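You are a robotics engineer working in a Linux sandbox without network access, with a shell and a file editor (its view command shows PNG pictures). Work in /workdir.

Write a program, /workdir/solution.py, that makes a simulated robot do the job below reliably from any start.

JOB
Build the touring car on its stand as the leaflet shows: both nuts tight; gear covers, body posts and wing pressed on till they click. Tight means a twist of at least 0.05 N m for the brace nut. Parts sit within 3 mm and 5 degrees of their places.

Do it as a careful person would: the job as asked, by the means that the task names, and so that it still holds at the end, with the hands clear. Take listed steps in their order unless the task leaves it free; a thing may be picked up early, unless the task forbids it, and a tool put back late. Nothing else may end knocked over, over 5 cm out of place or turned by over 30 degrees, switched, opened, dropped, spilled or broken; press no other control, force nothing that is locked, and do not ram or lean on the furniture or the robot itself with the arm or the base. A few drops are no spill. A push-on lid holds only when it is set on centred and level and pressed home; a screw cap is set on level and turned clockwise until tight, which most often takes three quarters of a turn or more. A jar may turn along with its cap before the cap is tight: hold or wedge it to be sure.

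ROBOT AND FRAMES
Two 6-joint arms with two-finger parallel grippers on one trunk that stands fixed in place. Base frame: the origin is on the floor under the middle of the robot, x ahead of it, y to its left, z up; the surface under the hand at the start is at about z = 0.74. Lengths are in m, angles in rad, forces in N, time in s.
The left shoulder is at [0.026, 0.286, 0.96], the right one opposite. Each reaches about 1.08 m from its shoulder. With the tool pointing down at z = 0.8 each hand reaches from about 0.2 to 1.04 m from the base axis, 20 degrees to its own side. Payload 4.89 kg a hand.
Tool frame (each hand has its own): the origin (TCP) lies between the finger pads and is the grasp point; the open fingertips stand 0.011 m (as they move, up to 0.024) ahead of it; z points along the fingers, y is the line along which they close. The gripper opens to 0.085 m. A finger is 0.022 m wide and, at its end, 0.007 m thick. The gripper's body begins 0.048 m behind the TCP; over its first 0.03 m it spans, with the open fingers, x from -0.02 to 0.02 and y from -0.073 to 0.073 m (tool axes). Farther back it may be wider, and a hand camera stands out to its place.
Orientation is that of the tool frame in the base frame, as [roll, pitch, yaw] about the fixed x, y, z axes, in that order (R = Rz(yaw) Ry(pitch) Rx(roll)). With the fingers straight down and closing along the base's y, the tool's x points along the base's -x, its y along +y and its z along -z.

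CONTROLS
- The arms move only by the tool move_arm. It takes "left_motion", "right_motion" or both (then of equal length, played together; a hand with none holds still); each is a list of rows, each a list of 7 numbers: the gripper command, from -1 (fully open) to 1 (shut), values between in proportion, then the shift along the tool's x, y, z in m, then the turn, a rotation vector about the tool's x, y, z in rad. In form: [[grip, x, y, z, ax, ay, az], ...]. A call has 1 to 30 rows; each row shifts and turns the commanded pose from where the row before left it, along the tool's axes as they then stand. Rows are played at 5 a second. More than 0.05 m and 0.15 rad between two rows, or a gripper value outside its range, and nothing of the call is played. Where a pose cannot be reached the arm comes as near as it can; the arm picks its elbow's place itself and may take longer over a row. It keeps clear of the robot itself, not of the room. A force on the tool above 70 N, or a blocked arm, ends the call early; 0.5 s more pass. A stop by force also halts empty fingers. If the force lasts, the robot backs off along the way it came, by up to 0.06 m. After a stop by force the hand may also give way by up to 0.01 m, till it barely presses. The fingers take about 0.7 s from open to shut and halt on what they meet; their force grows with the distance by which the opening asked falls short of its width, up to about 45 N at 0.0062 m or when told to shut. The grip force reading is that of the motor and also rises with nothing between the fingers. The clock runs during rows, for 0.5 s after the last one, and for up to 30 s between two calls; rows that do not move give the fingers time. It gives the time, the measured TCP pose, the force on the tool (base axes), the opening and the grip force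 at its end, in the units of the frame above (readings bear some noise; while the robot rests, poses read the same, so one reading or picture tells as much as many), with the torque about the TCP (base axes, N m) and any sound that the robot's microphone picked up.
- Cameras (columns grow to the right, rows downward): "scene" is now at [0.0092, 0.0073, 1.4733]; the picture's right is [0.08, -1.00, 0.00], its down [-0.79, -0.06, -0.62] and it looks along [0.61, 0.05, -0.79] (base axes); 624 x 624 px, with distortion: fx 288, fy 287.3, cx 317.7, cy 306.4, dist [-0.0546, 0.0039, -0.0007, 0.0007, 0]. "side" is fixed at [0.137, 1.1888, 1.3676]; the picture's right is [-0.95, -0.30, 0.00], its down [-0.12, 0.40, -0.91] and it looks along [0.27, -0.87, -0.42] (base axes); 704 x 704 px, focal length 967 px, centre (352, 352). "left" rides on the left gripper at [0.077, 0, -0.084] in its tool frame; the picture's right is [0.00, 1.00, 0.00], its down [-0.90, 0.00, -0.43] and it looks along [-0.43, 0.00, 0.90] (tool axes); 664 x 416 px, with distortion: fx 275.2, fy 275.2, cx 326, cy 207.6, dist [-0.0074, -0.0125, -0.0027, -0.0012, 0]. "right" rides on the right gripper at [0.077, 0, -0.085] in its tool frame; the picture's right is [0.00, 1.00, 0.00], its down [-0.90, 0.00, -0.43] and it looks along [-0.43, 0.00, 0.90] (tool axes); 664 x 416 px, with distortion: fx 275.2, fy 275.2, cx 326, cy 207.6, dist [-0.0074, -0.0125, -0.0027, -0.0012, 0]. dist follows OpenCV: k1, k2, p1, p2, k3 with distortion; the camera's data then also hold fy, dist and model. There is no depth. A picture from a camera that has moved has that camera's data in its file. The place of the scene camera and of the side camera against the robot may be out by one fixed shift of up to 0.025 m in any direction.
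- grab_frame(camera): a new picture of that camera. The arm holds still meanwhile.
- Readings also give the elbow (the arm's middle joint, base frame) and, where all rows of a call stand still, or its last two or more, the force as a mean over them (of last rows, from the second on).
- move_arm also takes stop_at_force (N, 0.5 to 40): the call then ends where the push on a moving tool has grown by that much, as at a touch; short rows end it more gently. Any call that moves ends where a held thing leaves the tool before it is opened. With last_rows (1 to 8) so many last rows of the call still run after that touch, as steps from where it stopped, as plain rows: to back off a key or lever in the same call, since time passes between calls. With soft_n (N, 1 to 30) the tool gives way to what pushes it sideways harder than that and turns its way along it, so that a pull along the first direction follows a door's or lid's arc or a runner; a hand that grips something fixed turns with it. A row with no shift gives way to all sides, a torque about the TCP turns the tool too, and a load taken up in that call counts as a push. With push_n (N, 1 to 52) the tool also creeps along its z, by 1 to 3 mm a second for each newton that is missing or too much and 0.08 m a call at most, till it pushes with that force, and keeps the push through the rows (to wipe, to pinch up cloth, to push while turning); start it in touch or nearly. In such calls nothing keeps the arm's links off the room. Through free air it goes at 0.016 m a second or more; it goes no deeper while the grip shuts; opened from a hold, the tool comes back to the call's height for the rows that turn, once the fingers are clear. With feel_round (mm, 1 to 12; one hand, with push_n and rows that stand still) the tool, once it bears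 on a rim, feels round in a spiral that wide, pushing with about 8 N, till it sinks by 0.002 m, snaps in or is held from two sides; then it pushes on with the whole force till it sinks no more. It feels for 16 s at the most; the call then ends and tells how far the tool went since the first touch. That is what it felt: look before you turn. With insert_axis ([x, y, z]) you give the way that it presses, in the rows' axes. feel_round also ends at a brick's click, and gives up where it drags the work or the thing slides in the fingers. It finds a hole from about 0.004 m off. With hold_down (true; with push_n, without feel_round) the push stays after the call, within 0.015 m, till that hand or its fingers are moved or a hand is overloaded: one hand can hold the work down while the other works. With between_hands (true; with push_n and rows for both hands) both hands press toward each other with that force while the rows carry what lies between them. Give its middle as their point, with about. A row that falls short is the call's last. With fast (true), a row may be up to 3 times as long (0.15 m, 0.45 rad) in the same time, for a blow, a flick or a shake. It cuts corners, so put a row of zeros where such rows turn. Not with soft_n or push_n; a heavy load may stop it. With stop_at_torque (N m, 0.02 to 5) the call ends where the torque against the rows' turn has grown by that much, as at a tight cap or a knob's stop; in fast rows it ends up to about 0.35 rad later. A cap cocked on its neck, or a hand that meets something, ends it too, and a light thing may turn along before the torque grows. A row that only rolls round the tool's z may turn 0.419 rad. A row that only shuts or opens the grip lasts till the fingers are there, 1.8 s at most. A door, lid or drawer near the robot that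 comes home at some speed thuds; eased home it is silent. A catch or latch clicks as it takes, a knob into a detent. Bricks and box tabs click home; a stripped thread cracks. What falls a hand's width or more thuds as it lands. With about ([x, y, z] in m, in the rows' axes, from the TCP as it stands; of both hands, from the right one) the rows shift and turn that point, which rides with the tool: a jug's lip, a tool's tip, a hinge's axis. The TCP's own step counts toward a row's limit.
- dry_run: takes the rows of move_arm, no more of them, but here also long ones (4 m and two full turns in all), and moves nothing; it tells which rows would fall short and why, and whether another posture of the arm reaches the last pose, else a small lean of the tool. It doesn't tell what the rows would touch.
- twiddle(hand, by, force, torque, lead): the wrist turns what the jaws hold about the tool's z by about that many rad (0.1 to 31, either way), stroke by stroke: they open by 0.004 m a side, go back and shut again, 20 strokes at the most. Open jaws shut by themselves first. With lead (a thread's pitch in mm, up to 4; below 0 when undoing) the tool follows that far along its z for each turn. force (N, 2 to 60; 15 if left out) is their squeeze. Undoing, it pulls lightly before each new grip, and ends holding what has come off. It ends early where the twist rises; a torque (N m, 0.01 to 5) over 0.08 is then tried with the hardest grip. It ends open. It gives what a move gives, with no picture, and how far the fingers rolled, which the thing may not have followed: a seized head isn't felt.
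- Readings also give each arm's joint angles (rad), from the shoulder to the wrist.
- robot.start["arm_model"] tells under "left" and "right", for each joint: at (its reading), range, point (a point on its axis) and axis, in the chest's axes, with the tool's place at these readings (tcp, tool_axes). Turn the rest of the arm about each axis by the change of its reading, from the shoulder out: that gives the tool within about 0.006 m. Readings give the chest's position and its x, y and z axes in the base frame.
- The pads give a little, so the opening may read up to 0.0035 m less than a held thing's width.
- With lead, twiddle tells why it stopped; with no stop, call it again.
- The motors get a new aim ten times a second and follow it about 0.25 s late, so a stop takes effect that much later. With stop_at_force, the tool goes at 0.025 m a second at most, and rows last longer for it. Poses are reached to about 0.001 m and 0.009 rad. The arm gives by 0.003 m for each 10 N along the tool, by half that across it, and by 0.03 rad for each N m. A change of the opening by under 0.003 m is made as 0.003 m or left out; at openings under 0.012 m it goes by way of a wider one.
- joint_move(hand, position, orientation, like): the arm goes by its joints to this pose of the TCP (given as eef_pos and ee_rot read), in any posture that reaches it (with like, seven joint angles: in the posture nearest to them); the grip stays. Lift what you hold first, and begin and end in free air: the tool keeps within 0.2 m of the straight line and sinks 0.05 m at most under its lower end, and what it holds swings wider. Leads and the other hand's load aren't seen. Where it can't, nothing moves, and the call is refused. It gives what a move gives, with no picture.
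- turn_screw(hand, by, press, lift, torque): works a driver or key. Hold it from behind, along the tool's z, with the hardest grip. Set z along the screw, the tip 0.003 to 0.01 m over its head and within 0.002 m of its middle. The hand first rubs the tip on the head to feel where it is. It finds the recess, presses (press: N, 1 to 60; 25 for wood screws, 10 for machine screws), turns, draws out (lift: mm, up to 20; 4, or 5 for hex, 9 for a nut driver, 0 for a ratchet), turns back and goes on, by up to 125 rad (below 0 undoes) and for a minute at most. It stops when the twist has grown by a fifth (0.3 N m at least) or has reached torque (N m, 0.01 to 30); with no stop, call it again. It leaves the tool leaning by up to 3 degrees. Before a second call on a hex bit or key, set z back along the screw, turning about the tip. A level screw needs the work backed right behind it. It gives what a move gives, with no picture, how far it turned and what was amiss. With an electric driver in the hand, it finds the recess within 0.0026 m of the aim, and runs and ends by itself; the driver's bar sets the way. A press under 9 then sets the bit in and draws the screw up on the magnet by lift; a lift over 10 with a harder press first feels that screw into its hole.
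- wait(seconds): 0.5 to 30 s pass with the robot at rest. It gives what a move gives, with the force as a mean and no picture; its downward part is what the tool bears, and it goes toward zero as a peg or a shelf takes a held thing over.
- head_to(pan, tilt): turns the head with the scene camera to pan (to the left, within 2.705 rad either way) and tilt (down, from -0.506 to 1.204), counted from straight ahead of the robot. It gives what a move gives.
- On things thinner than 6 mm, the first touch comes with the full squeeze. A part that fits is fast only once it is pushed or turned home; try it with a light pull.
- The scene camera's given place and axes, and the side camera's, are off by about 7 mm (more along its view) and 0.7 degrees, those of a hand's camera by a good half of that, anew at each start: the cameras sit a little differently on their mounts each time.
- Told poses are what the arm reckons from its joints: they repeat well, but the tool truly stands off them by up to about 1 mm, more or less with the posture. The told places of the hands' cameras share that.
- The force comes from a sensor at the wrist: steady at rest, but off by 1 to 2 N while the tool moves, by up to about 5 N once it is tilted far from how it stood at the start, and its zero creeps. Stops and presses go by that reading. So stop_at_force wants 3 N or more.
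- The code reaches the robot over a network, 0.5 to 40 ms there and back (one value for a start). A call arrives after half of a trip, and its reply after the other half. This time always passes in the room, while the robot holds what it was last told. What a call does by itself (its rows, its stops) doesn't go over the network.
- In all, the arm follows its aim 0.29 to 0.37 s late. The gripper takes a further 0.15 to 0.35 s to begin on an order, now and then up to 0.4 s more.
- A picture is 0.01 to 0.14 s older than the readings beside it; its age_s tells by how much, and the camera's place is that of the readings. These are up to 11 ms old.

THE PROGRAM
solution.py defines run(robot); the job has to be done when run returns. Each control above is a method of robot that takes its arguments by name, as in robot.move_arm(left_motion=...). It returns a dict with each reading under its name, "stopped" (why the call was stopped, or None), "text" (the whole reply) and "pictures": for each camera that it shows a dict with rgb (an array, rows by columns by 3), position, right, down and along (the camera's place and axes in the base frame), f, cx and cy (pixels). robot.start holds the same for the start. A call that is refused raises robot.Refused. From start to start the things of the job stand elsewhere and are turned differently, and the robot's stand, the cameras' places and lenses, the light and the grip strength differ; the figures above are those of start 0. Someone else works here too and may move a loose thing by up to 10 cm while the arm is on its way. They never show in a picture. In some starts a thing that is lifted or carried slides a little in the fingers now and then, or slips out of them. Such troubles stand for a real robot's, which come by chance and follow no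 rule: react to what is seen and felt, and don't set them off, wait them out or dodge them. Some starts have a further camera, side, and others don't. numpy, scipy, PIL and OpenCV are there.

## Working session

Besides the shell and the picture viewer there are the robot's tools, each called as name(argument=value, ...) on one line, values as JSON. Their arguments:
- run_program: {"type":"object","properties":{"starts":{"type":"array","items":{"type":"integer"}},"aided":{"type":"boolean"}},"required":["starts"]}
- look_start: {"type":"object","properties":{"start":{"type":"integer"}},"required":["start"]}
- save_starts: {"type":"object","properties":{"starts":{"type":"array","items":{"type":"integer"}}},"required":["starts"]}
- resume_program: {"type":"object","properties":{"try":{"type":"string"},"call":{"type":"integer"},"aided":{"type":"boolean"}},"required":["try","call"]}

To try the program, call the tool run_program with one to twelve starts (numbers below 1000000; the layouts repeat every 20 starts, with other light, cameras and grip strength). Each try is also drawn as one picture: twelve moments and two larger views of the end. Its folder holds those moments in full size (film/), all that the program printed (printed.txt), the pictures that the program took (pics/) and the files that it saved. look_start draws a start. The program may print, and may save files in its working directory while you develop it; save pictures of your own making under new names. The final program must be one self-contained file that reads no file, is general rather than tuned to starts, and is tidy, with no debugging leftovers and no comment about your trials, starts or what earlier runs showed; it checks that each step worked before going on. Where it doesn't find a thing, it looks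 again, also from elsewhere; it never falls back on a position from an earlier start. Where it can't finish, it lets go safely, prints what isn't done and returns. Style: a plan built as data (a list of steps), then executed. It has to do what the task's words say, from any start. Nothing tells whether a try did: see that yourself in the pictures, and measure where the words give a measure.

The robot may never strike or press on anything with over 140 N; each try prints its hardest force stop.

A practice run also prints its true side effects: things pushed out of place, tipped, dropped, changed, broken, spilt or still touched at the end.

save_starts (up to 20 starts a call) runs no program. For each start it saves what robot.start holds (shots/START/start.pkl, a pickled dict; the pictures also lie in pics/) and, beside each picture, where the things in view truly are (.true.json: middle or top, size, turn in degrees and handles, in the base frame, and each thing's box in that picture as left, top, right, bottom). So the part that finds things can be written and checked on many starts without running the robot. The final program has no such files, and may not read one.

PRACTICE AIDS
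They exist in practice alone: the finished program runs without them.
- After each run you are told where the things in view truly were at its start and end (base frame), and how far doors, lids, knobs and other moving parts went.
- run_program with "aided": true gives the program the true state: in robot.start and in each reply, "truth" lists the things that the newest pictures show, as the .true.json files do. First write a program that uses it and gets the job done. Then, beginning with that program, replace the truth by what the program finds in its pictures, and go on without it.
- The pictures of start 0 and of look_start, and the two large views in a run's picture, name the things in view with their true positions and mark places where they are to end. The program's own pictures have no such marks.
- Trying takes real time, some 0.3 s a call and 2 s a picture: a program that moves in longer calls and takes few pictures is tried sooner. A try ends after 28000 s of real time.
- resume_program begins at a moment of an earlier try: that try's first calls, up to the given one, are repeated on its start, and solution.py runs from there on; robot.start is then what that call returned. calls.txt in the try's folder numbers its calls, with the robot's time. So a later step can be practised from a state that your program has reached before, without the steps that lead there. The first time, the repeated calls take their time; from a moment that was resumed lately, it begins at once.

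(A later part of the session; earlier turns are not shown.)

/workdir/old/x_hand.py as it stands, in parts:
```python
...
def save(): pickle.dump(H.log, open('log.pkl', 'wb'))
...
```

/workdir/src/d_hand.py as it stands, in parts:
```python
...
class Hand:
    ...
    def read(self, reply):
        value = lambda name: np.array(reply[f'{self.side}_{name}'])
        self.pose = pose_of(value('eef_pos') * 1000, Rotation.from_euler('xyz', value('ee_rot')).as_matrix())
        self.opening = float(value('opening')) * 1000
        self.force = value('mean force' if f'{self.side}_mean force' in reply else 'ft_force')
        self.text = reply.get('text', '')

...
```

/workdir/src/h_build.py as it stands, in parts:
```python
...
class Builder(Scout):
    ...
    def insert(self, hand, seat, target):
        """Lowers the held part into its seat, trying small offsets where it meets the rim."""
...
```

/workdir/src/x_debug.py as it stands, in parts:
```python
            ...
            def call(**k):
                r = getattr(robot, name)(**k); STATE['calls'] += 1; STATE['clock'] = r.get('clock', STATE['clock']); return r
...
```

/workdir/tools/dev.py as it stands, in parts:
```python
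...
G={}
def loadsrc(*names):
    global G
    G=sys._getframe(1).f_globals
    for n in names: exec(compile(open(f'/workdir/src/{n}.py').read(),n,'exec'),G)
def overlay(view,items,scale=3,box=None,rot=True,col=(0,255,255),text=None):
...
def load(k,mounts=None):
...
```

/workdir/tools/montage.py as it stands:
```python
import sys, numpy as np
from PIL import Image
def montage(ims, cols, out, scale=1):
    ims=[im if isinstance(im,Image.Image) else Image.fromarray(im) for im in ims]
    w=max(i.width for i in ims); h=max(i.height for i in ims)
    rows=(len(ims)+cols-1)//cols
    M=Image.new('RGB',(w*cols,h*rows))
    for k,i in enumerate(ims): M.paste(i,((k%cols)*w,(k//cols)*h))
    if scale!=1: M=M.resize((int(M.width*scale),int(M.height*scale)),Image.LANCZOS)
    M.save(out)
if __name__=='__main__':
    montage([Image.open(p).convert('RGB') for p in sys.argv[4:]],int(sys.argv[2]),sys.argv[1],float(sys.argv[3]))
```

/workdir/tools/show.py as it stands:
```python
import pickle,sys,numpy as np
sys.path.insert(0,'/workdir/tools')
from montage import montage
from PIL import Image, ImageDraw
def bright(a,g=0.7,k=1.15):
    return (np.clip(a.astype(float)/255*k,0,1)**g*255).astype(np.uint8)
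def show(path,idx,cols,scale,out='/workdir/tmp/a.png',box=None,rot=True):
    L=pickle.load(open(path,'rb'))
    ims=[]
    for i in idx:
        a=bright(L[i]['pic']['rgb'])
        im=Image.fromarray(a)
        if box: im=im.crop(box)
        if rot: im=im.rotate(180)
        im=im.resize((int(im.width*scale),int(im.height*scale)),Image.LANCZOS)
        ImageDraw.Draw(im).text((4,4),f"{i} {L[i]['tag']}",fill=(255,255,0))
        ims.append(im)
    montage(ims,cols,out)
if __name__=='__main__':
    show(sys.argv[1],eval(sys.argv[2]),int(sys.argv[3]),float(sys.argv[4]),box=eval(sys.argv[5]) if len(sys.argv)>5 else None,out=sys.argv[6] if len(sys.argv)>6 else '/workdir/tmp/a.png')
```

```bash
cd /workdir; cut -c1-200 runs/013_start4/notes.txt
```

```text
   3     5 chassis 0.60 [629.9 -3.3 748.0] -90.0
  15    29 calibrated left [632.7 -6.6 748.7] [-1.9 3.8 1.7] 1.11 0.39
  29    70 calibrated right [632.6 -7.8 747.8] [-0.5 -1.9 3.5] 0.75 0.43
  54   105   found axle 0.54 ([243.6 -3.0 31.2] 3 180) 0
  54   105   found axle 0.53 ([-240.9 -1.3 30.7] 0 180) 0
  54   105   found deck 0.69 ([-0.2 -130.4 13.8] 0 180) 0
  54   105   found shaft 0.60 ([268.3 -198.6 21.6] 4 0) 0
  54   105   found battery 0.69 ([-273.4 -202.7 10.6] 0 -174) 0
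  54   105   found wing 0.71 ([232.2 -127.7 19.1] 0 90) 0
  54   105   found cover 0.71 ([362.8 55.7 7.0] 0 168) 0
  54   105   found cover 0.61 ([-323.1 48.8 9.6] 2 179) 0
  54   105   found brace 0.55 ([-166.0 -197.6 14.4] 0 -180) 0
  54   105   found servo 0.65 ([124.8 -85.3 16.8] 0 52) 0
  54   105   found control 0.68 ([28.6 -204.2 10.4] 0 -84) 0
  54   105   found motor 0.59 ([133.3 -198.2 16.9] 0 0) 0
  54   105   found bumper 0.74 ([-233.1 -133.3 9.2] 0 90) 0
  54   105   found nut 0.67 ([314.3 -122.4 6.9] 0 106) 0
  54   105   found nut 0.64 ([-328.9 -129.1 8.7] 0 102) 0
  54   105   found receiver 0.66 ([151.8 -42.9 8.4] 0 -93) 0
  54   105   found post 0.69 ([-343.3 -44.3 8.8] 90 -85) 0
  54   105   found post 0.66 ([297.1 -77.1 6.9] 90 -168) 0
  54   105 fit the battery at (14, -35, 22)
  60   142   located battery 0.71 ([-272.5 -202.7 10.1] 0 -174) (1.02 0.00)
  60   142   move left seat c1.3 w30+12/8 tip[0.0 0.0 10.0] lean 0/0 pull 0
  64   152     before grasp [-0.3 0.4 -0.0] 0.01 0.56 0.89
  69   160     gripped 30.0 of 30 off [-0.1 0.0 0.1] [0.2 -0.1 0.0] [-0.4 -0.1 0.3]
  72   163     load ((([-0.1 -0.0 -0.0] -0.05) 41.3 0.42 0.83) (([0.3 -0.0 0.0] 5.53) 37.9 0.38 0.83))
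  75   172     car [-0.7 0.2 0.9] [0.2 -0.1 0.2] 0.36 1261
  75   172     load ((([1.0 0.0 0.1] 0.01) 33.8 0.33 0.84) (([0.5 0.1 3.0] 5.21) 27.0 0.24 0.84))
  78   177     peck (0 0) height 3.08 off [-0.2 -0.3] [0.1 -0.1 -0.8]
  83   183     peck (-1 0) height 3.78 off [-0.4 0.2] [-0.8 -1.3 0.0]
  88   189     peck (1 0) height 3.09 off [0.9 -0.5] [0.0 0.3 -1.0]
  93   195     peck (0 0.90) height 3.68 off [-0.6 0.6] [-0.2 -1.1 1.2]
  98   202     peck (0 -0.90) height -0.82 off [0.3 -0.4] [-0.4 -0.6 0.9]
 101   206     car [0.1 0.6 -0.2] [0.2 0.0 -0.1] 0.37 1582
 101   206     seated [-0.2 -0.3 -0.1] 0.23 0.68 0.88
 101   206 fit the brace at (14, -35, 41)
 109   219   located brace 0.68 ([-165.4 -197.4 15.1] 0 180) (0.93 0.01)
 109   219   move left seat c1.7 w8+12/8 tip[0.0 0.0 5.0] lean 0/0 pull 0
 113   231     before grasp [-0.4 0.2 -0.0] 0.13 0.54 0.89
 121   241     gripped 8.00 of 8 off [0.1 -0.2 -0.0] [-0.5 0.1 -0.3] [-0.1 -0.3 0.6]
 124   243     load ((([0.1 -0.2 0.0] 0.03) 32.9 0.26 0.65) (([0.7 -0.1 7.5] 14.7) 30.8 0.19 0.68))
 127   252     car [0.0 -0.0 -0.2] [0.1 0.1 -0.1] 0.36 1376
 127   252     load ((([0.8 0.1 0.0] -0.04) 45.0 0.36 0.66) (([1.1 0.1 9.0] 13.4) 41.1 0.26 0.70))
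 131   259     peck (0 0) height 0.07 off [0.1 0.4] [-0.1 -1.2 0.4]
 134   262     car [-0.1 0.0 0.2] [0.0 0.0 0.0] 0.36 1453
 134   262     seated [-0.0 0.5 0.2] 0.14 0.57 0.81
 134   262 screw on the nut at (-32, -35, 45)
 142   276   located nut 0.68 ([-328.2 -129.3 7.6] 0 126) (1.26 0.00)
 142   276   move left seat c2.3 w16+12/8 tip[0.0 0.0 1.0] lean 0/0 pull 0
 146   286     before grasp [0.3 -0.6 -0.0] 0.00 0.46 0.82
 153   295     gripped 16.0 of 16 off [0.3 -0.3 0.3] [-0.0 -0.1 0.4] [-0.2 -0.7 -0.0]
 156   298     load ((([-0.4 0.1 -0.0] -0.00) 25.8 0.37 0.74) (([-2.8 0.0 2.2] 23.6) 23.6 0.29 0.77))
 159   306     car [-0.4 -0.1 -0.2] [0.1 0.5 0.1] 0.40 1109
 159   306     load ((([-0.3 -0.0 -0.0] 0.40) 16.8 0.24 0.59) (([-0.5 -0.0 -0.1] 23.7) 13.7 0.17 0.60))
 161   310     peck (0 0) height 6.32 off [-0.5 -0.3] [-0.4 0.5 0.1]
 162   374     twiddle 20.4 False elbow: [-0.01, -0.3369, 1.3708]
chest position: [-0.0, -0.0001, 0.9601]
chest axes: [[1.0, 0.0, 0.0], [0.0, 1.0, 0.0], [0.0, 0.0, 1.0]]
head pan, tilt: [-0.122, 0.738]
fingers rolled: 20.42
strokes: 7
 163   436     twiddle 15.7 False lbow: [-0.01, -0.3369, 1.3708]
chest position: [-0.0, -0.0001, 0.9601]
chest axes: [[1.0, 0.0, 0.0], [0.0, 1.0, 0.0], [0.0, 0.0, 1.0]]
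head pan, tilt: [-0.122, 0.738]
fingers rolled: 15.708
strokes: 6
 164   481     twiddle 6.68 True 1, 0.9601]
chest axes: [[1.0, 0.0, 0.0], [0.0, 1.0, 0.0], [0.0, 0.0, 1.0]]
head pan, tilt: [-0.122, 0.738]
fingers rolled: 6.685
strokes: 5
stopped: the twist at the wrist rose to the torque asked for
 166   483     car [-1.5 -0.8 0.7] [-0.5 -0.1 -0.3] 0.37 1523
 166   483     seated [-0.5 -0.4 0.0] 0.17 0.49 0.71
 166   483 screw on the nut at (60, -35, 45)
 174   500   located nut 0.55 ([314.6 -121.9 6.4] 0 104) (0.76 0.00)
 174   500   move right seat c2.8 w16+12/8 tip[0.0 0.0 4.0] lean 0/0 pull 0
 178   511     before grasp [0.5 0.7 0.0] 0.00 0.49 0.83
 184   519     gripped 16.0 of 16 off [-0.1 -0.2 -0.3] [0.4 -0.3 -0.3] [0.4 -0.4 0.8]
 187   521     load ((([0.5 0.0 0.1] -0.35) 31.1 0.45 0.76) (([0.6 -0.0 0.1] 31.1) 15.1 0.18 0.78))
 190   530     car [1.0 0.3 -1.5] [0.3 0.0 -0.2] 0.44 1072
 190   530     load ((([0.5 0.0 0.1] -0.06) 26.5 0.38 0.72) (([-1.1 0.0 3.0] 15.3) 24.3 0.32 0.75))
 194   535     peck (0 0) height 3.54 off [1.0 0.0] [-0.6 -1.7 0.6]
 195   596     twiddle 16.4 False elbow: [0.269, -0.332, 1.3191]
chest position: [-0.0, -0.0001, 0.9601]
chest axes: [[1.0, 0.0, 0.0], [0.0, 1.0, 0.0], [0.0, 0.0, 1.0]]
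head pan, tilt: [-0.122, 0.738]
fingers rolled: 16.406
strokes: 6
 196   657     twiddle 15.7 False elbow: [0.2689, -0.331, 1.319]
chest position: [-0.0, -0.0001, 0.9601]
chest axes: [[1.0, 0.0, 0.0], [0.0, 1.0, 0.0], [0.0, 0.0, 1.0]]
head pan, tilt: [-0.122, 0.738]
fingers rolled: 15.708
strokes: 6
 197   708     twiddle 6.30 True 1, 0.9601]
chest axes: [[1.0, 0.0, 0.0], [0.0, 1.0, 0.0], [0.0, 0.0, 1.0]]
head pan, tilt: [-0.122, 0.738]
fingers rolled: 6.301
strokes: 6
stopped: the twist at the wrist rose to the torque asked for
 199   711     car [1.7 0.0 0.5] [-0.6 -0.4 -0.2] 0.45 1405
 199   711     seated [0.1 -0.7 -0.0] 0.15 0.62 0.70
 199   711 fit the control at (-16.5, 33, 22)
 207   723   located control 0.71 ([29.1 -204.5 10.2] 0 -84) (0.67 0.01)
 207   723   move right seat c1.3 w26+12/8 tip[0.0 0.0 9.0] lean 0/0 pull 0
 211   733     before grasp [0.6 -0.3 0.0] 0.07 0.51 0.84
 214   739     gripped 26.0 of 26 off [-0.2 -0.0 0.3] [0.3 0.0 0.0] [0.4 0.1 0.5]
 217   741     load ((([0.2 0.1 -0.1] -1.32) 260.9 0.48 0.77) (([0.1 0.1 1.3] 4.07) 210.9 0.39 0.78))
 220   749     car [-0.4 -0.4 0.5] [0.4 0.1 -0.2] 0.44 847
 220   749     load ((([-0.0 -0.0 -0.1] 0.31) 219.5 0.40 0.71) (([-0.3 -0.0 1.3] 4.89) 203.7 0.37 0.74))
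 224   754     peck (0 0) height 3.70 off [-0.5 0.1] [0.6 1.2 0.9]
 229   759     peck (-1 0) height 4.92 off [1.7 0.2] [0.7 0.6 0.9]
 234   765     peck (1 0) height 2.50 off [-1.2 -0.4] [0.4 1.3 -0.2]
 237   770     peck (0 0.90) height 0.40 off [-0.9 -0.7] [1.1 1.2 0.2]
 240   774     car [0.1 0.1 -0.5] [0.1 -0.1 -0.0] 0.43 1204
 240   774     seated [0.1 -0.4 0.2] 0.20 0.49 0.87
 240   774 fit the servo at (-55.3, 33, 22)
 248   787   located servo 0.68 ([124.2 -85.4 17.1] 0 51) (0.66 0.01)
 248   787   move right seat c1.4 w32+12/8 tip[-0.1 0.0 11.0] lean 0/0 pull 0
 252   797     before grasp [-0.4 -0.0 -0.0] 1.26 0.45 0.77
 257   804     gripped 32.3 of 32 off [0.0 -0.2 -0.8] [0.1 0.1 -0.2] [0.7 0.5 0.6]
 260   807     load ((([0.1 0.0 0.0] -0.15) 32.3 0.30 0.77) (([0.5 0.0 -0.0] -3.19) 39.2 0.37 0.78))
 263   814     car [-0.2 -0.2 -0.2] [0.0 -0.2 0.0] 0.41 877
 263   814     load ((([0.1 0.0 -0.0] 1.30) 29.6 0.27 0.76) (([0.0 0.0 0.0] 4.01) 34.2 0.31 0.76))
 266   818     peck (0 0) height -0.05 off [-0.2 0.1] [1.4 0.4 0.6]
 269   822     car [0.0 0.2 -0.3] [-0.0 -0.0 0.0] 0.41 1035
 269   822     seated [-0.1 0.6 -0.1] 1.60 0.33 0.75
 269   822 fit the receiver at (-56, -35, 22)
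 275   833   located receiver 0.73 ([152.3 -42.6 7.8] 0 -96) (0.91 0.04)
 275   833   move right seat c3.3 w26+12/8 tip[8.0 0.0 9.0] lean 0/0 pull 0
 279   842     before grasp [-0.2 -0.2 -0.0] 0.10 0.60 0.93
 284   850     gripped 26.0 of 26 off [-0.1 -0.2 0.0] [-0.3 -0.1 -0.2] [0.3 0.8 0.6]
 287   852     load ((([-0.5 -0.0 -0.1] 0.52) 29.3 0.60 0.88) (([0.7 0.0 -1.4] -13.6) 22.8 0.47 0.87))
 290   860     car [0.2 -0.2 0.1] [0.1 0.3 0.0] 0.39 946
 290   860     load ((([-0.1 -0.0 -0.0] -0.19) 12.6 0.25 0.29) (([-17.7 -0.0 1.5] 41.2) 10.9 0.15 0.45))
 294   866     peck (0 0) height -0.82 off [-0.4 0.2] [0.6 0.8 0.9]
 297   869     car [-0.1 0.4 -0.4] [0.0 0.1 -0.1] 0.39 1148
 297   869     seated [0.4 -0.1 0.0] 0.03 0.65 0.60
 297   869 fit the motor at (30, 27.1, 41.6)
 304   882   located motor 0.60 ([133.7 -198.1 16.8] 5 0) (0.45 0.01)
 304   882   move right seat c3.7 w54+12/8 tip[5.0 2.0 1.0] lean 0/0 pull 0
 309   894     before grasp [0.5 -0.2 -0.0] 0.23 0.49 0.69
 317   904     gripped 54.0 of 54 off [-0.5 0.1 -0.3] [0.3 0.2 0.1] [0.6 -0.1 0.3]
 320   907     load ((([-0.6 -0.0 0.1] 0.03) 78.5 0.46 0.78) (([-1.9 0.0 1.5] 4.80) 60.9 0.36 0.79))
 323   912     car [0.3 0.4 1.1] [-0.4 -0.4 0.2] 0.42 1734
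 323   912     load ((([0.3 0.0 0.1] 0.00) 82.4 0.48 0.67) (([0.4 0.0 0.1] 4.83) 80.3 0.48 0.67))
 325   918     peck (0 0) height -1.79 off [-0.2 0.3] [0.6 0.0 2.8]
 328   921     car [-0.0 -0.5 -0.4] [-0.1 0.0 0.0] 0.44 1820
 328   921     seated [0.3 -0.6 -0.3] 0.63 0.48 0.65
 328   921 fit the axle at (-100, 0, 41.6)
 337   940   located axle 0.56 ([-240.9 -0.9 31.1] 3 180) (0.65 0.00)
 337   940   move left seat c4.4 w6+12/8 tip[0.0 -39.0 -8.0] lean 0/0 pull 0
 341   951     before grasp [0.3 0.2 0.0] 0.04 0.31 0.66
 349   961     gripped 6.10 of 6 off [0.3 -0.0 -0.1] [-0.0 0.1 -0.1] [-0.3 -0.4 0.3]
 352   963     load ((([-0.1 0.1 0.0] -0.87) 65.5 0.22 0.65) (([-0.2 0.1 0.0] -1.62) 70.9 0.22 0.65))
 355   968     car [-0.9 -0.0 0.6] [0.0 0.1 0.2] 0.36 1420
 355   968     load ((([-0.0 0.1 -0.1] 0.03) 109.7 0.36 0.66) (([-0.2 0.1 -0.0] -2.47) 118.4 0.33 0.67))
 359   976     peck (0 0) height -0.15 off [0.3 -0.2] [0.3 -0.2 0.9]
 362   980     car [-0.3 0.3 0.4] [0.0 0.1 0.0] 0.36 1466
 362   980     seated [0.4 -0.6 -0.1] 0.12 0.35 0.62
 362   980 fit the axle at (100, 0, 41.6)
 370   998   located axle 0.59 ([243.6 -1.2 30.5] 3 180) (1.99 0.00)
 370   998   move right seat c3.9 w6+12/8 tip[0.0 -31.0 -8.0] lean 0/0 pull 0
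 375  1009     before grasp [0.2 -0.2 0.0] 0.04 0.32 0.74
 380  1016     gripped 6.10 of 6 off [-0.2 -0.4 0.0] [-0.1 0.2 -0.0] [0.6 0.2 0.2]
 383  1019     load ((([0.3 0.2 0.2] 0.77) 143.2 0.26 0.67) (([-0.5 0.2 3.0] -1.28) 126.5 0.22 0.69))
 386  1024     car [1.0 -0.0 -0.4] [-0.2 -0.2 -0.2] 0.42 1286
 386  1024     load ((([-0.0 0.2 -0.1] 0.93) 145.7 0.27 0.67) (([-0.4 0.1 1.3] -1.90) 127.8 0.23 0.68))
 390  1033     peck (0 0) height -0.29 off [0.5 1.2] [1.3 0.3 0.7]
 393  1036     car [-0.0 -0.0 -0.2] [-0.0 -0.0 0.0] 0.44 1293
 393  1036     seated [0.4 0.4 0.4] 2.27 0.32 0.63
 393  1036 fit the shaft at (0, 0, 41.5)
 400  1049   located shaft 0.65 ([268.6 -198.2 22.0] 12 0) (0.59 0.01)
 400  1049   move right seat c4.8 w6+12/4 tip[-6.7 0.0 -6.0] lean 0/0 pull 0
 405  1065     before grasp [-0.4 0.4 -0.0] 0.02 0.46 0.76
 412  1074     gripped 5.70 of 6 off [0.4 -0.5 -0.5] [0.1 0.1 -0.3] [2.2 0.8 0.2]
 415  1076     load ((([-0.2 -0.1 0.0] -0.35) 82.7 0.35 0.68) (([-1.5 -0.1 9.0] 0.35) 97.8 0.41 0.71))
 419  1083     car [-0.1 -0.6 -0.6] [0.1 0.0 0.1] 0.35 551
 419  1083     load ((([0.4 0.3 -0.0] 0.64) 86.2 0.36 0.66) (([0.0 0.2 4.5] 1.16) 65.1 0.27 0.65))
 423  1090     peck (0 0) height 0.58 off [0.2 -0.1] [-0.1 -0.1 1.4]
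 426  1094     car [0.0 0.1 -0.2] [0.2 -0.0 -0.0] 0.36 631
 426  1094     seated [1.3 0.3 0.1] 2.13 0.47 0.85
 426  1094 fit the cover at (-100, 0, 46.75)
 435  1112   located cover 0.69 ([-322.4 49.5 7.2] 0 180) (2.56 0.03)
 435  1112   move left seat c1.3 w40+12/8 tip[0.0 0.0 3.5] lean 0/0 pull 0
 439  1124     before grasp [-0.6 1.1 -0.0] 0.11 0.62 0.89
 444  1131     gripped 39.7 of 40 off [0.1 -0.2 0.3] [-0.4 0.0 0.2] [0.2 -0.4 0.1]
 447  1134     load ((([-0.3 -0.0 -0.1] 0.10) 53.4 0.51 0.72) (([-0.2 -0.1 -0.2] 0.67) 48.9 0.47 0.73))
 450  1138     car [-1.4 0.0 -0.1] [-0.2 0.0 0.1] 0.34 663
 450  1138     load ((([0.3 -0.0 -0.0] -0.09) 46.1 0.44 0.66) (([-5.9 -0.0 3.1] 7.98) 44.4 0.42 0.67))
 454  1143     peck (0 0) height 4.00 off [0.2 -0.2] [0.0 -0.2 0.6]
 459  1149     peck (-1 0) height 5.41 off [2.0 0.5] [0.2 -0.2 0.2]
 464  1154     peck (1 0) height 3.80 off [-0.6 -0.2] [0.3 -0.1 1.0]
 469  1160     peck (0 0.90) height 4.40 off [0.4 -0.3] [0.9 0.4 0.5]
 474  1166     peck (0 -0.90) height 4.90 off [-0.1 0.7] [-0.3 -0.6 0.2]
 476  1167     car [-0.3 -0.0 0.5] [-0.2 0.4 0.1] 0.38 689
 476  1167     load ((([-0.1 -0.0 -0.1] -0.18) 47.4 0.45 0.66) (([-3.5 0.0 2.8] 1.19) 23.5 0.22 0.69))
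 480  1172     peck (-2 0) height 4.04 off [2.1 0.3] [-0.4 -0.4 0.6]
 485  1177     peck (2 0) height 6.59 off [-1.9 -0.0] [0.4 -4.1 -1.0]
 490  1182     peck (-1 0.90) height 3.92 off [1.0 -1.4] [0.4 0.0 0.7]
 495  1189     peck (1 -0.90) height 3.91 off [-0.9 0.5] [0.0 -0.3 0.9]
 500  1196     peck (1 0.90) height 3.20 off [-1.0 -1.5] [0.6 0.1 0.6]
 503  1200     car [-1.4 -0.2 -0.2] [-0.0 0.3 0.0] 0.38 809
 503  1200     seated [-0.3 0.3 -0.5] 0.93 0.44 0.79
 503  1200 fit the cover at (100, 0, 46.75)
 512  1220   located cover 0.57 ([362.2 56.7 7.1] 0 168) (1.15 0.01)
 512  1220   move right seat c1.3 w40+12/8 tip[0.0 0.0 3.5] lean 0/0 pull 0
 517  1232     before grasp [-0.7 -0.2 -0.0] 0.47 0.51 0.93
 525  1243     gripped 39.7 of 40 off [0.5 -0.7 0.5] [-0.1 -0.0 0.0] [0.9 0.4 0.8]
 528  1245     load ((([-0.1 -0.0 0.1] 1.27) 50.8 0.42 0.80) (([-0.9 0.0 1.5] 0.20) 69.8 0.57 0.81))
 532  1256     car [1.2 0.4 1.3] [-0.3 -0.2 -0.4] 0.35 526
 532  1256     load ((([0.4 0.1 -0.0] -0.35) 77.8 0.63 0.62) (([-2.7 -0.0 0.0] 7.03) 39.4 0.33 0.65))
 536  1260     peck (0 0) height 4.14 off [-0.7 0.4] [0.5 0.8 0.6]
 540  1266     peck (-1 0) height 4.24 off [-1.1 0.3] [0.6 0.6 1.2]
 544  1271     peck (1 0) height -0.13 off [1.0 0.4] [1.2 -0.1 1.2]
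 547  1275     car [0.1 -0.1 -0.0] [0.0 -0.2 -0.0] 0.38 518
 547  1275     seated [-0.1 -0.3 -0.3] 0.77 0.47 0.77
 547  1275 press the covers home
 555  1296     touch left True [0.3 0.1 -0.3] [0.1 -0.7 1.4]
 556  1299     touch right True [-0.6 0.4 0.4] [1.0 0.5 0.9]
 557  1300     press (([0.4 0.0 -0.5] [-0.2 -0.4 4.1]) ([-0.5 0.4 0.1] [0.1 -0.1 6.0])) ()
 558  1301     press (([0.5 0.0 -0.8] [-1.4 0.2 10.3]) ([-0.4 0.5 -0.1] [-0.7 -0.6 10.4])) ()
 559  1302     press (([0.4 -0.2 -0.6] [-2.7 0.8 14.9]) ([-0.3 0.5 0.1] [0.4 -1.1 14.2])) ()
 560  1304     press (([0.4 -0.3 -1.1] [-0.7 0.2 18.2]) ([-0.3 0.3 -0.1] [-0.1 0.5 18.1])) ()
 561  1305     press (([0.0 -0.2 -1.8] [-2.6 -1.1 22.1]) ([-0.6 0.6 -1.1] [-2.1 0.7 23.4])) (heard: snap, snap)
 569  1317 fit the deck at (0, 0, 61.5)
 574  1329   located deck 0.67 ([0.3 -131.4 14.0] 4 180) (1.20 0.07)
 574  1329   move right seat c1.3 w10+12/8 tip[0.0 0.0 4.0] lean 4/0 pull 0
 578  1339     before grasp [0.5 0.8 0.0] 0.01 0.62 0.57
 586  1349     gripped 10.5 of 10 off [0.7 0.7 0.6] [-0.2 -0.0 0.3] [1.8 0.0 0.8]
 589  1352     load ((([-0.1 0.3 0.0] -0.47) 68.7 0.60 0.41) (([-0.1 0.2 0.0] -1.97) 64.0 0.56 0.41))
 592  1359     car [0.3 0.0 -2.2] [0.2 -0.3 0.2] 0.40 657
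 592  1359     load ((([0.2 0.1 0.0] 0.90) 65.0 0.58 0.47) (([-0.3 0.1 1.4] 1.32) 54.1 0.48 0.47))
 596  1364     peck (0 0) height 12.6 off [0.3 -0.6] [1.1 -0.6 0.2]
 601  1370     peck (-1 0) height 14.1 off [-1.2 0.3] [1.4 -0.1 1.0]
 606  1375     peck (1 0) height 12.9 off [1.2 0.6] [1.9 0.4 0.7]
 611  1380     peck (0 0.90) height 13.4 off [0.2 1.0] [0.7 0.4 0.3]
 616  1386     peck (0 -0.90) height 12.6 off [0.7 -0.7] [1.5 -0.3 0.7]
 618  1387     car [0.2 0.1 -0.1] [0.1 -0.2 0.1] 0.38 687
 618  1387     load ((([0.1 -0.1 0.0] 0.43) 52.7 0.47 0.47) (([0.1 -0.1 -0.0] -0.08) 49.9 0.45 0.47))
 622  1392     peck (-2 0) height 14.4 off [-0.9 0.7] [1.0 -0.1 0.3]
 627  1398     peck (2 0) height 10.9 off [2.0 -0.3] [1.6 0.5 0.1]
 632  1403     peck (-1 0.90) height 14.3 off [-1.5 0.3] [0.3 0.4 0.4]
 637  1409     peck (1 -0.90) height 12.4 off [0.9 -0.8] [1.4 0.1 0.9]
 642  1415     peck (1 0.90) height 12.3 off [0.8 0.4] [0.9 0.3 0.7]
 644  1416     car [0.2 0.1 0.2] [0.1 -0.0 0.0] 0.39 652
 644  1416     load ((([-0.1 -0.0 -0.0] 0.47) 61.4 0.55 0.47) (([0.0 -0.0 -0.1] -0.31) 58.1 0.51 0.47))
 648  1421     peck (-1 -0.90) height 12.9 off [0.0 -0.4] [1.2 -0.6 0.2]
 653  1426     peck (-3 0) height 14.3 off [-3.5 0.8] [1.2 -0.3 0.7]
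 658  1432     peck (3 0) height 13.0 off [2.6 -0.0] [0.9 0.6 0.6]
 659  1433 !! Trying again: the deck does not go into its seat
 663  1444     load ((([-0.4 -0.1 -0.0] 0.32) 83.3 0.74 0.45) (([-0.4 -0.1 -0.1] 0.07) 81.7 0.73 0.45))
 670  1454     laid ([-280.3 -219.6 7.2] 0 134)
 677  1472   located deck 0.63 ([-280.3 -220.3 7.2] 3 134) (1.01 0.06)
 677  1472   move left seat c1.3 w10+12/8 tip[0.0 0.0 4.0] lean 3/0 pull 0
 681  1483     before grasp [0.3 0.2 -0.0] 0.03 0.57 0.67
 689  1492     gripped 10.1 of 10 off [-0.3 -0.1 0.1] [0.4 0.1 0.1] [0.4 -0.0 1.0]
 692  1495     load ((([-0.3 -0.1 -0.0] -0.00) 71.5 0.66 0.49) (([-0.2 -0.1 -0.0] -0.70) 67.2 0.62 0.49))
 695  1502     car [-1.1 0.2 1.1] [0.1 -0.0 0.2] 0.35 678
 695  1502     load ((([0.3 0.2 0.0] 0.35) 31.6 0.30 0.41) (([1.2 0.1 0.0] -3.62) 31.3 0.29 0.41))
 699  1506     peck (0 0) height 14.0 off [-0.2 -0.4] [0.0 -1.1 0.9]
 704  1512     peck (-1 0) height 14.4 off [-1.1 0.4] [0.0 -1.0 1.2]
 709  1517     peck (1 0) height 13.3 off [0.8 -0.3] [0.2 -0.6 0.5]
 714  1522     peck (0 0.90) height 13.7 off [0.6 0.6] [0.0 -0.7 0.3]
 719  1528     peck (0 -0.90) height 13.3 off [0.5 -0.8] [0.8 -1.0 1.2]
 721  1529     car [-0.0 0.0 0.0] [0.0 -0.1 -0.0] 0.32 682
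 721  1529     load ((([0.5 0.2 0.0] 0.10) 33.4 0.31 0.39) (([0.3 0.2 0.0] -1.97) 30.2 0.28 0.39))
 725  1533     peck (-2 0) height 15.1 off [-1.4 0.5] [0.1 -0.8 1.9]
 730  1541     peck (2 0) height 1.38 off [1.7 -0.0] [0.2 -0.2 0.5]
 733  1544     car [-0.3 -0.1 -0.2] [0.1 0.0 0.1] 0.35 748
 733  1544     seated [1.5 0.3 0.2] 0.23 0.33 0.58
 733  1544 fit the post at (-131, 0, 64.5)
 740  1556   located post 0.70 ([-342.5 -45.5 7.3] 90 -86) (2.14 0.01)
 740  1556   move left aside c5.2 w13+12/10 tip[1.4 0.0 10.1] lean 45/45 pull 0
 744  1567     before grasp [0.5 1.0 -0.0] 1.16 0.12 0.00
 744  1567 !! Trying again: the post is no longer where it was
 752  1582   located post 0.60 ([-319.8 -132.9 7.6] 90 -177) (90.2 1.59)
 758  1593   located post 0.70 ([-319.6 -133.1 7.9] 90 -177) (0.44 0.01)
 758  1593   move left aside c5.2 w13+12/10 tip[1.4 0.0 10.1] lean 45/45 pull 0
 762  1604     before grasp [0.7 0.2 -0.0] 0.04 0.48 0.88
 770  1614     gripped 12.8 of 13.0 off [0.2 0.3 0.3] [0.1 -0.1 -0.1] [0.6 0.2 -0.1]
 773  1616     load ((([1.0 0.1 0.2] -0.67) 31.0 0.34 0.66) (([-0.7 0.1 2.9] 9.88) 24.9 0.34 0.67))
 777  1628     load ((([-0.6 -0.0 -0.0] 0.07) 31.9 0.38 0.19) (([-16.1 -0.0 -9.2] -14.4) 11.6 0.21 0.57))
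 784  1638     laid ([-14.2 -122.0 19.4] 0 -1)
 790  1648   located post 0.65 ([-15.6 -121.7 17.7] 0 126) (2.19 0.01)
 790  1648   move left seat c1.8 w13+12/8 tip[0.0 0.0 3.0] lean 0/0 pull 0
 794  1656     before grasp [0.2 -0.2 -0.0] 0.00 0.41 0.88
 799  1663     gripped 12.8 of 13.0 off [-0.1 0.1 -0.7] [0.1 -0.0 0.0] [0.0 0.1 0.7]
 802  1666     load ((([-0.5 0.1 -0.1] -1.15) 30.6 0.33 0.79) (([-0.3 0.0 -0.0] -4.00) 27.7 0.30 0.79))
 805  1671     car [-0.3 -0.7 0.2] [-0.2 -0.0 -0.1] 0.35 554
 805  1671     load ((([0.3 -0.1 0.1] -0.02) 36.6 0.39 0.09) (([16.6 -0.0 -13.8] -32.9) 13.2 0.23 0.14))
 809  1676     peck (0 0) height 3.48 off [0.3 -0.3] [0.2 -0.2 1.2]
 812  1680     car [0.0 0.5 0.8] [-0.1 -0.0 0.0] 0.36 613
 812  1680     seated [0.3 -0.1 -0.0] 0.19 0.43 0.57
 812  1680 fit the post at (131, 0, 64.5)
 823  1704   located post 0.72 ([298.0 -76.2 7.1] 90 -167) (1.30 0.01)
 823  1704   move right aside c6.6 w13+12/10 tip[2.1 0.0 10.8] lean 45/45 pull 0
 828  1716     before grasp [0.2 -0.3 -0.0] 0.31 0.53 0.87
 833  1723     gripped 12.8 of 13.0 off [0.1 -0.0 0.1] [-0.1 0.1 0.5] [-1.8 1.6 2.3]
 836  1726     load ((([-0.1 -0.0 0.0] -0.18) 42.0 0.52 0.69) (([0.5 0.0 0.1] 17.9) 47.3 0.37 0.70))
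 839  1736     load ((([-0.9 -0.1 -0.1] 0.34) 39.5 0.49 0.20) (([0.3 -0.0 0.0] 14.3) 60.3 0.49 0.20))
 844  1744     laid ([-13.7 -122.3 18.0] 0 -91)
 854  1768   located post 0.66 ([-14.8 -117.4 16.8] 2 84) (5.13 0.03)
 854  1768   move right seat c1.8 w13+12/8 tip[0.0 0.0 3.0] lean 2/0 pull 0
 860  1786     before grasp [-0.2 -0.6 0.0] 0.02 0.42 0.86
 867  1795     gripped 13.2 of 13.0 off [0.2 0.0 0.5] [0.1 -0.0 0.0] [0.6 0.0 0.7]
 870  1798     load ((([-0.9 0.0 -0.1] -0.66) 27.7 0.30 0.49) (([5.7 0.0 2.6] -44.3) 18.1 0.23 0.64))
 873  1802     car [1.0 0.3 -1.1] [0.1 0.1 -0.4] 0.44 208
 873  1802     load ((([0.0 0.1 0.0] 0.31) 29.1 0.32 0.07) (([6.6 -0.0 -6.1] -27.9) 12.8 0.18 0.09))
 875  1805     peck (0 0) height 9.13 off [0.7 0.3] [0.6 -0.3 1.0]
 880  1811     peck (-1 0) height 10.2 off [-0.9 -0.6] [0.1 0.8 1.2]
 885  1816     peck (1 0) height 8.33 off [1.4 -0.2] [0.3 -0.8 1.2]
 890  1822     peck (0 0.90) height 9.23 off [0.9 1.8] [0.1 0.5 0.9]
 895  1828     peck (0 -0.90) height 9.53 off [0.2 -0.6] [0.9 -0.4 0.7]
 897  1829     car [0.4 0.2 -0.5] [0.1 0.1 0.0] 0.43 216
 897  1829     load ((([0.2 0.1 0.0] 0.38) 44.3 0.48 0.07) (([17.8 -0.0 -16.4] -38.8) 6.96 0.12 0.12))
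 901  1834     peck (-2 0) height 10.8 off [-1.7 0.6] [0.1 0.2 1.1]
 906  1839     peck (2 0) height 9.58 off [2.0 -0.4] [0.3 0.2 0.5]
 909  1843     peck (-1 0.90) height 10.4 off [-0.8 0.9] [0.1 -0.2 1.0]
 914  1850     peck (1 -0.90) height 2.28 off [1.0 -0.2] [0.5 0.4 1.1]
 917  1853     car [-0.2 -0.0 -0.0] [0.0 -0.0 -0.1] 0.50 232
 917  1853     seated [1.1 -0.1 0.1] 0.08 0.46 0.53
 917  1853 press the posts home
 925  1873     touch left True [-0.1 -1.5 3.5] [-0.3 -0.4 1.4]
 926  1875     touch right True [-0.2 0.2 2.4] [0.4 -0.2 0.9]
 927  1876     press (([0.0 -1.6 3.3] [-0.5 -0.2 4.6]) ([0.2 0.4 2.1] [0.1 -0.1 5.4])) ()
 928  1878     press (([0.5 -1.5 2.8] [-0.8 -0.1 10.4]) ([0.3 0.2 1.9] [-0.1 0.5 10.3])) ()
 929  1879     press (([0.3 -1.8 2.6] [-0.7 -0.3 14.5]) ([0.2 0.2 0.6] [-0.3 -0.3 13.2])) (heard: snap)
 930  1880     press (([0.1 -1.3 1.7] [-1.5 -0.1 17.2]) ([0.4 0.3 0.5] [-2.0 -1.4 18.2])) (heard: snap)
 936  1890 fit the wing at (152, 0, 51)
 944  1904   located wing 0.69 ([232.1 -127.5 18.9] 0 90) (0.29 0.00)
 944  1904   move right seat c3.1 w30+12/8 tip[6.0 22.0 22.0] lean 0/0 pull 0
 949  1919     before grasp [-0.4 -0.1 0.0] 0.38 0.60 0.93
 957  1929     gripped 30.0 of 30 off [-0.1 -0.9 0.3] [-0.1 0.4 0.5] [0.5 0.7 0.6]
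 960  1932     load ((([1.1 0.1 0.3] -0.50) 137.6 0.69 0.92) (([0.2 -0.1 2.7] -3.13) 91.9 0.51 0.94))
 963  1938     car [-0.3 0.4 0.2] [-0.2 0.0 -0.0] 0.38 597
 963  1938     load ((([-0.1 0.2 0.2] 0.01) 127.3 0.63 0.93) (([-1.1 -0.1 2.9] -2.91) 89.2 0.49 0.94))
 967  1943     peck (0 0) height 10.6 off [0.1 0.4] [0.5 0.7 0.1]
 972  1949     peck (-1 0) height 10.6 off [-0.0 -0.5] [1.0 0.8 1.3]
 977  1954     peck (1 0) height 10.4 off [-0.2 1.0] [0.3 0.1 0.9]
 982  1960     peck (0 0.90) height 10.1 off [-1.2 0.5] [0.2 0.2 0.5]
 987  1965     peck (0 -0.90) height 12.0 off [1.5 0.6] [0.1 0.4 1.0]
 989  1966     car [0.1 -0.4 0.4] [-0.3 0.1 0.1] 0.42 549
 989  1966     load ((([0.2 0.0 -0.0] -0.18) 137.6 0.69 0.94) (([-2.3 -0.1 2.8] -1.18) 70.4 0.34 0.93))
 993  1970     peck (-2 0) height 10.8 off [-0.2 -0.9] [1.2 0.0 0.7]
 998  1976     peck (2 0) height 11.7 off [-0.1 2.5] [0.1 0.1 1.1]
1003  1981     peck (-1 0.90) height 11.5 off [-0.1 -1.8] [0.7 -0.2 0.6]
1008  1986     peck (1 -0.90) height 11.2 off [0.4 1.1] [-0.5 1.1 0.6]
1013  1993     peck (1 0.90) height 2.38 off [-0.7 0.4] [0.6 0.4 1.2]
1016  1997     car [-0.2 0.2 -0.3] [-0.0 0.2 -0.0] 0.41 614
1016  1997     seated [-0.7 0.4 0.3] 1.23 0.65 0.95
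1016  1997 press the wing home
1023  2015     touch left True [-1.4 -0.9 1.4] [0.0 0.3 1.4]
1024  2017     touch right True [0.2 0.1 2.9] [1.7 0.8 1.1]
1025  2018     press (([-1.3 -0.9 1.3] [-0.5 0.4 4.7]) ([0.3 0.2 2.8] [0.7 0.2 4.5])) ()
1026  2020     press (([-1.3 -0.9 1.0] [-1.8 1.2 11.0]) ([0.4 0.6 2.4] [-0.7 0.2 10.6])) ()
1027  2021     press (([-1.3 -0.9 0.9] [-2.9 1.7 15.6]) ([0.3 0.8 2.0] [0.8 -1.5 14.6])) ()
1028  2022     press (([-1.4 -0.9 0.7] [-1.4 -1.0 19.1]) ([0.3 0.7 1.2] [-2.4 -0.7 19.0])) (heard: snap)
1036  2034 fit the bumper at (-151.5, 0, 22)
1044  2049   located bumper 0.72 ([-232.5 -132.8 9.2] 0 90) (0.77 0.01)
1044  2049   move left seat c4.6 w25+12/8 tip[-1.5 30.0 7.0] lean 0/0 pull 0
1049  2063     before grasp [-0.5 0.4 0.0] 0.24 0.55 0.91
1057  2073     gripped 18.9 of 25 off [-0.1 -0.4 0.7] [-0.3 -0.2 0.3] [0.0 -0.3 1.3]
1060  2076     load ((([1.4 -0.0 0.1] 0.03) 32.2 0.20 0.69) (([0.7 0.0 23.8] -1.56) 39.5 0.22 0.88))
1066  2087     car [0.6 -0.9 -0.3] [0.0 -0.1 0.4] 0.34 578
1066  2087     load ((([-0.3 -0.0 -0.0] -0.17) 29.1 0.16 0.86) (([2.6 -0.1 -1.5] 7.34) 28.8 0.14 0.87))
1070  2095     peck (0 0) height -3.18 off [-0.4 -0.0] [0.3 -0.1 1.2]
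1073  2098     car [-0.4 0.2 0.4] [-0.1 -0.0 -0.3] 0.32 630
1073  2098     seated [-0.5 -0.5 0.1] 0.50 0.47 0.90
1073  2098 !! The car is built.
1073  2098 cpu 114.2 real 3522.3
1075  2104 cpu 114.2 real 3529.1
```

View /workdir/runs/013_start4/film.png

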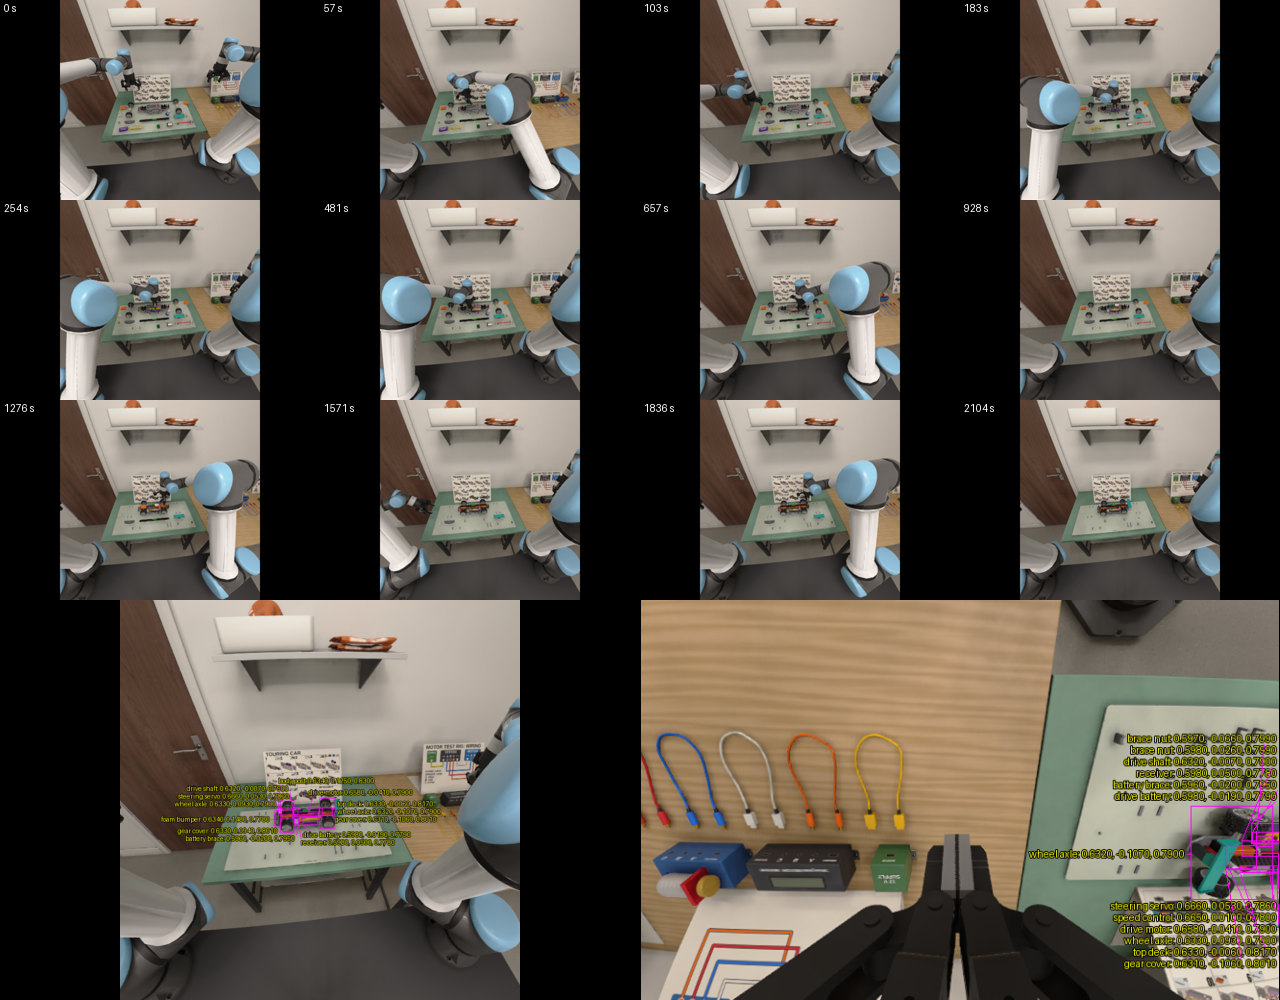

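```bash
cd /workdir; cat >> tools/dev.py <<'E'
ALL=('a_geom','b_shapes','c_kinds','d_hand','c_view','e_find','f_grasp','g_scout','h_build','x_debug','z_plan')
class Run:
    """A logged try: entries with their views."""
    def __init__(s,name):
        import glob
        s.dir=glob.glob(f'/workdir/runs/{name}')[0]; D=pickle.load(open(s.dir+'/log.pkl','rb')); s.log=D['log']; s.start=D['start']
    def shape(s,n): return G[n] if n in('CHASSIS','FIXTURES') else G['SHAPES'][n]
    def hands(s,e):
        out={}
        for side,h in e['hands'].items():
            H=G['Hand'](s,side); H.mount,H.mat_colour,H.pose,H.asked=h['mount'],h['mat_colour'],h['pose'],h['asked']; H.aim=H.pose; H.calibrated=True; out[side]=H
        return out
    def views(s,e):
        hands=s.hands(e); V=[]
        for v in e['views']:
            h=hands[v['side']]; h.opening=v['opening']
            V.append(G['View'](dict(v['picture'],rgb=np.array(Image.open(f"{s.dir}/pics/{v['call']:03d}_{v['side']}.png").convert('RGB'))),h))
        return V
    def items(s,e): return [(s.shape(n),p) for n,p in e['items']]
    def bench(s,e):
        b=G['Bench'](e['car']); b.mat=e['mat']
        for part,(n,p,f) in zip(b.parts,e['parts']): part.pose,part.fitted=p,f
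        return b
    def find(s,tag,lo=0,hi=1e9): return [e for e in s.log if e['tag'].startswith(tag) and lo<=e['call']<=hi]
E
cat > tools/ov.py <<'E'
# ov.py run scale box call[:items]...
import sys; sys.path.insert(0,'/workdir/tools')
from dev import *
loadsrc(*ALL)
R=Run(sys.argv[1]); sc=float(sys.argv[2]); box=float(sys.argv[3]) or None; ims=[]
for a in sys.argv[4:]:
    c,_,it=a.partition(':'); e=[e for e in R.log if e['call']==int(c)][-1]; items=R.items(e)
    items=[items[int(k)] for k in it.split(',') if k!='n'] if it else items[:1]
    for v in R.views(e)[:6]: ims.append(overlay(v,items,sc,box,text=f"{c} {e['tag']} {v.hand.side}"))
n=max(1,int(1400//ims[0].width)); W,H=ims[0].size; out=Image.new('RGB',(W*min(n,len(ims)),H*-(-len(ims)//n)))
for k,im in enumerate(ims): out.paste(im,(k%n*W,k//n*H))
out.save('/workdir/tmp/a.png')
E
ls runs/013_start4/pics | head -5; ls runs/013_start4/pics | wc -l; python tools/ov.py 013_start4 1.05 0 589 592:0,2 695:0,2 733:0,2 450:0,2 873:0,2
```

```text
000_left.json
000_left.png
000_right.json
000_right.png
000_scene.json
340Traceback (most recent call last):
  File "/workdir/tools/ov.py", line 9, in <module>
    for v in R.views(e)[:6]: ims.append(overlay(v,items,sc,box,text=f"{c} {e['tag']} {v.hand.side}"))
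             ~~~~~~~^^^
  File "/workdir/tools/dev.py", line 98, in views
    V.append(G['View'](dict(v['picture'],rgb=np.array(Image.open(f"{s.dir}/pics/{v['call']:03d}_{v['side']}.png").convert('RGB'))),h))
                                                      ~~~~~~~~~~^^^^^^^^^^^^^^^^^^^^^^^^^^^^^^^^^^^^^^^^^^^^^^^^^
    fp = builtins.open(filename, "rb")
FileNotFoundError: [Errno 2] No such file or directory: '/workdir/runs/013_start4/pics/589_right.png'
```

```bash
cd /workdir; ls runs/013_start4/pics | grep png | head -30 | tr '\n' ' '; grep grab runs/013_start4/calls.txt | head -20 | tr '\n' ';'; python - <<'E'
import pickle
D=pickle.load(open('runs/013_start4/log.pkl','rb'))
print([[v['call'] for v in e['views']] for e in D['log'][:6]])
E
```

```text
000_left.png 000_right.png 000_scene.png 000_side.png 003_left.png 006_left.png 008_left.png 011_left.png 013_left.png 016_left.png 018_left.png 024_right.png 026_right.png 029_right.png 031_right.png 034_right.png 036_right.png 039_right.png 041_right.png 043_right.png 046_right.png 048_right.png 050_right.png 054_left.png 057_left.png 059_left.png 061_left.png 064_left.png 066_left.png 070_left.png 3 4.6 s grab_frame;5 8.9 s grab_frame;7 11.8 s grab_frame;9 16.5 s grab_frame;11 19.4 s grab_frame;13 25.9 s grab_frame;15 29.0 s grab_frame;19 49.0 s grab_frame;21 51.9 s grab_frame;23 57.1 s grab_frame;25 60.1 s grab_frame;27 66.7 s grab_frame;29 69.6 s grab_frame;31 78.8 s grab_frame;33 80.5 s grab_frame;35 82.0 s grab_frame;37 84.5 s grab_frame;39 86.2 s grab_frame;41 87.9 s grab_frame;44 96.1 s grab_frame;[[5, 7, 9, 11, 13, 15], [19, 21, 23, 25, 27, 29], [31, 33, 35, 37, 39, 41, 44, 46, 48, 50, 52, 54], [57, 60], [64], [72]]
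```

```bash
cd /workdir; python - <<'E'
p='/workdir/tools/dev.py'; s=open(p).read()
s=s.replace("s.log=D['log']; s.start=D['start']","""s.log=D['log']; s.start=D['start']
        files=sorted((f for f in glob.glob(s.dir+'/pics/*.png') if not f.split('/')[-1].startswith('000')),key=lambda f:int(f.split('/')[-1].split('_')[0]))
        calls=[int(l.split()[0]) for l in open(s.dir+'/calls.txt') if 'grab_frame' in l]; assert len(calls)==len(files),(len(calls),len(files)); s.files=dict(zip(calls,files))""")
s=s.replace("""f"{s.dir}/pics/{v['call']:03d}_{v['side']}.png\"""","s.files[v['call']]")
open(p,'w').write(s)
E
python tools/ov.py 013_start4 1.05 0 589 592:0,2 695:0,2 733:0,2 450:0,2 873:0,2 && echo ok
```

```text
Traceback (most recent call last):
  File "/workdir/tools/ov.py", line 9, in <module>
    for v in R.views(e)[:6]: ims.append(overlay(v,items,sc,box,text=f"{c} {e['tag']} {v.hand.side}"))
             ~~~~~~~^^^
  File "/workdir/tools/dev.py", line 100, in views
    V.append(G['View'](dict(v['picture'],rgb=np.array(Image.open(s.files[v['call']]).convert('RGB'))),h))
             ~~~~~~~~~^^^^^^^^^^^^^^^^^^^^^^^^^^^^^^^^^^^^^^^^^^^^^^^^^^^^^^^^^^^^^^^^^^^^^^^^^^^^^^^^^^
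  File "c_view", line 43, in __init__
  File "b_shapes", line 125, in gripper_shape
TypeError: 'NoneType' object is not callable
```

```bash
cd /workdir; sed -i 's/box=float/bx=float/; s/sc,box,text/sc,bx,text/' tools/ov.py; python tools/ov.py 013_start4 1.05 0 589 592:0,2 695:0,2 733:0,2 450:0,2 873:0,2 && echo ok
```

```text
ok
```

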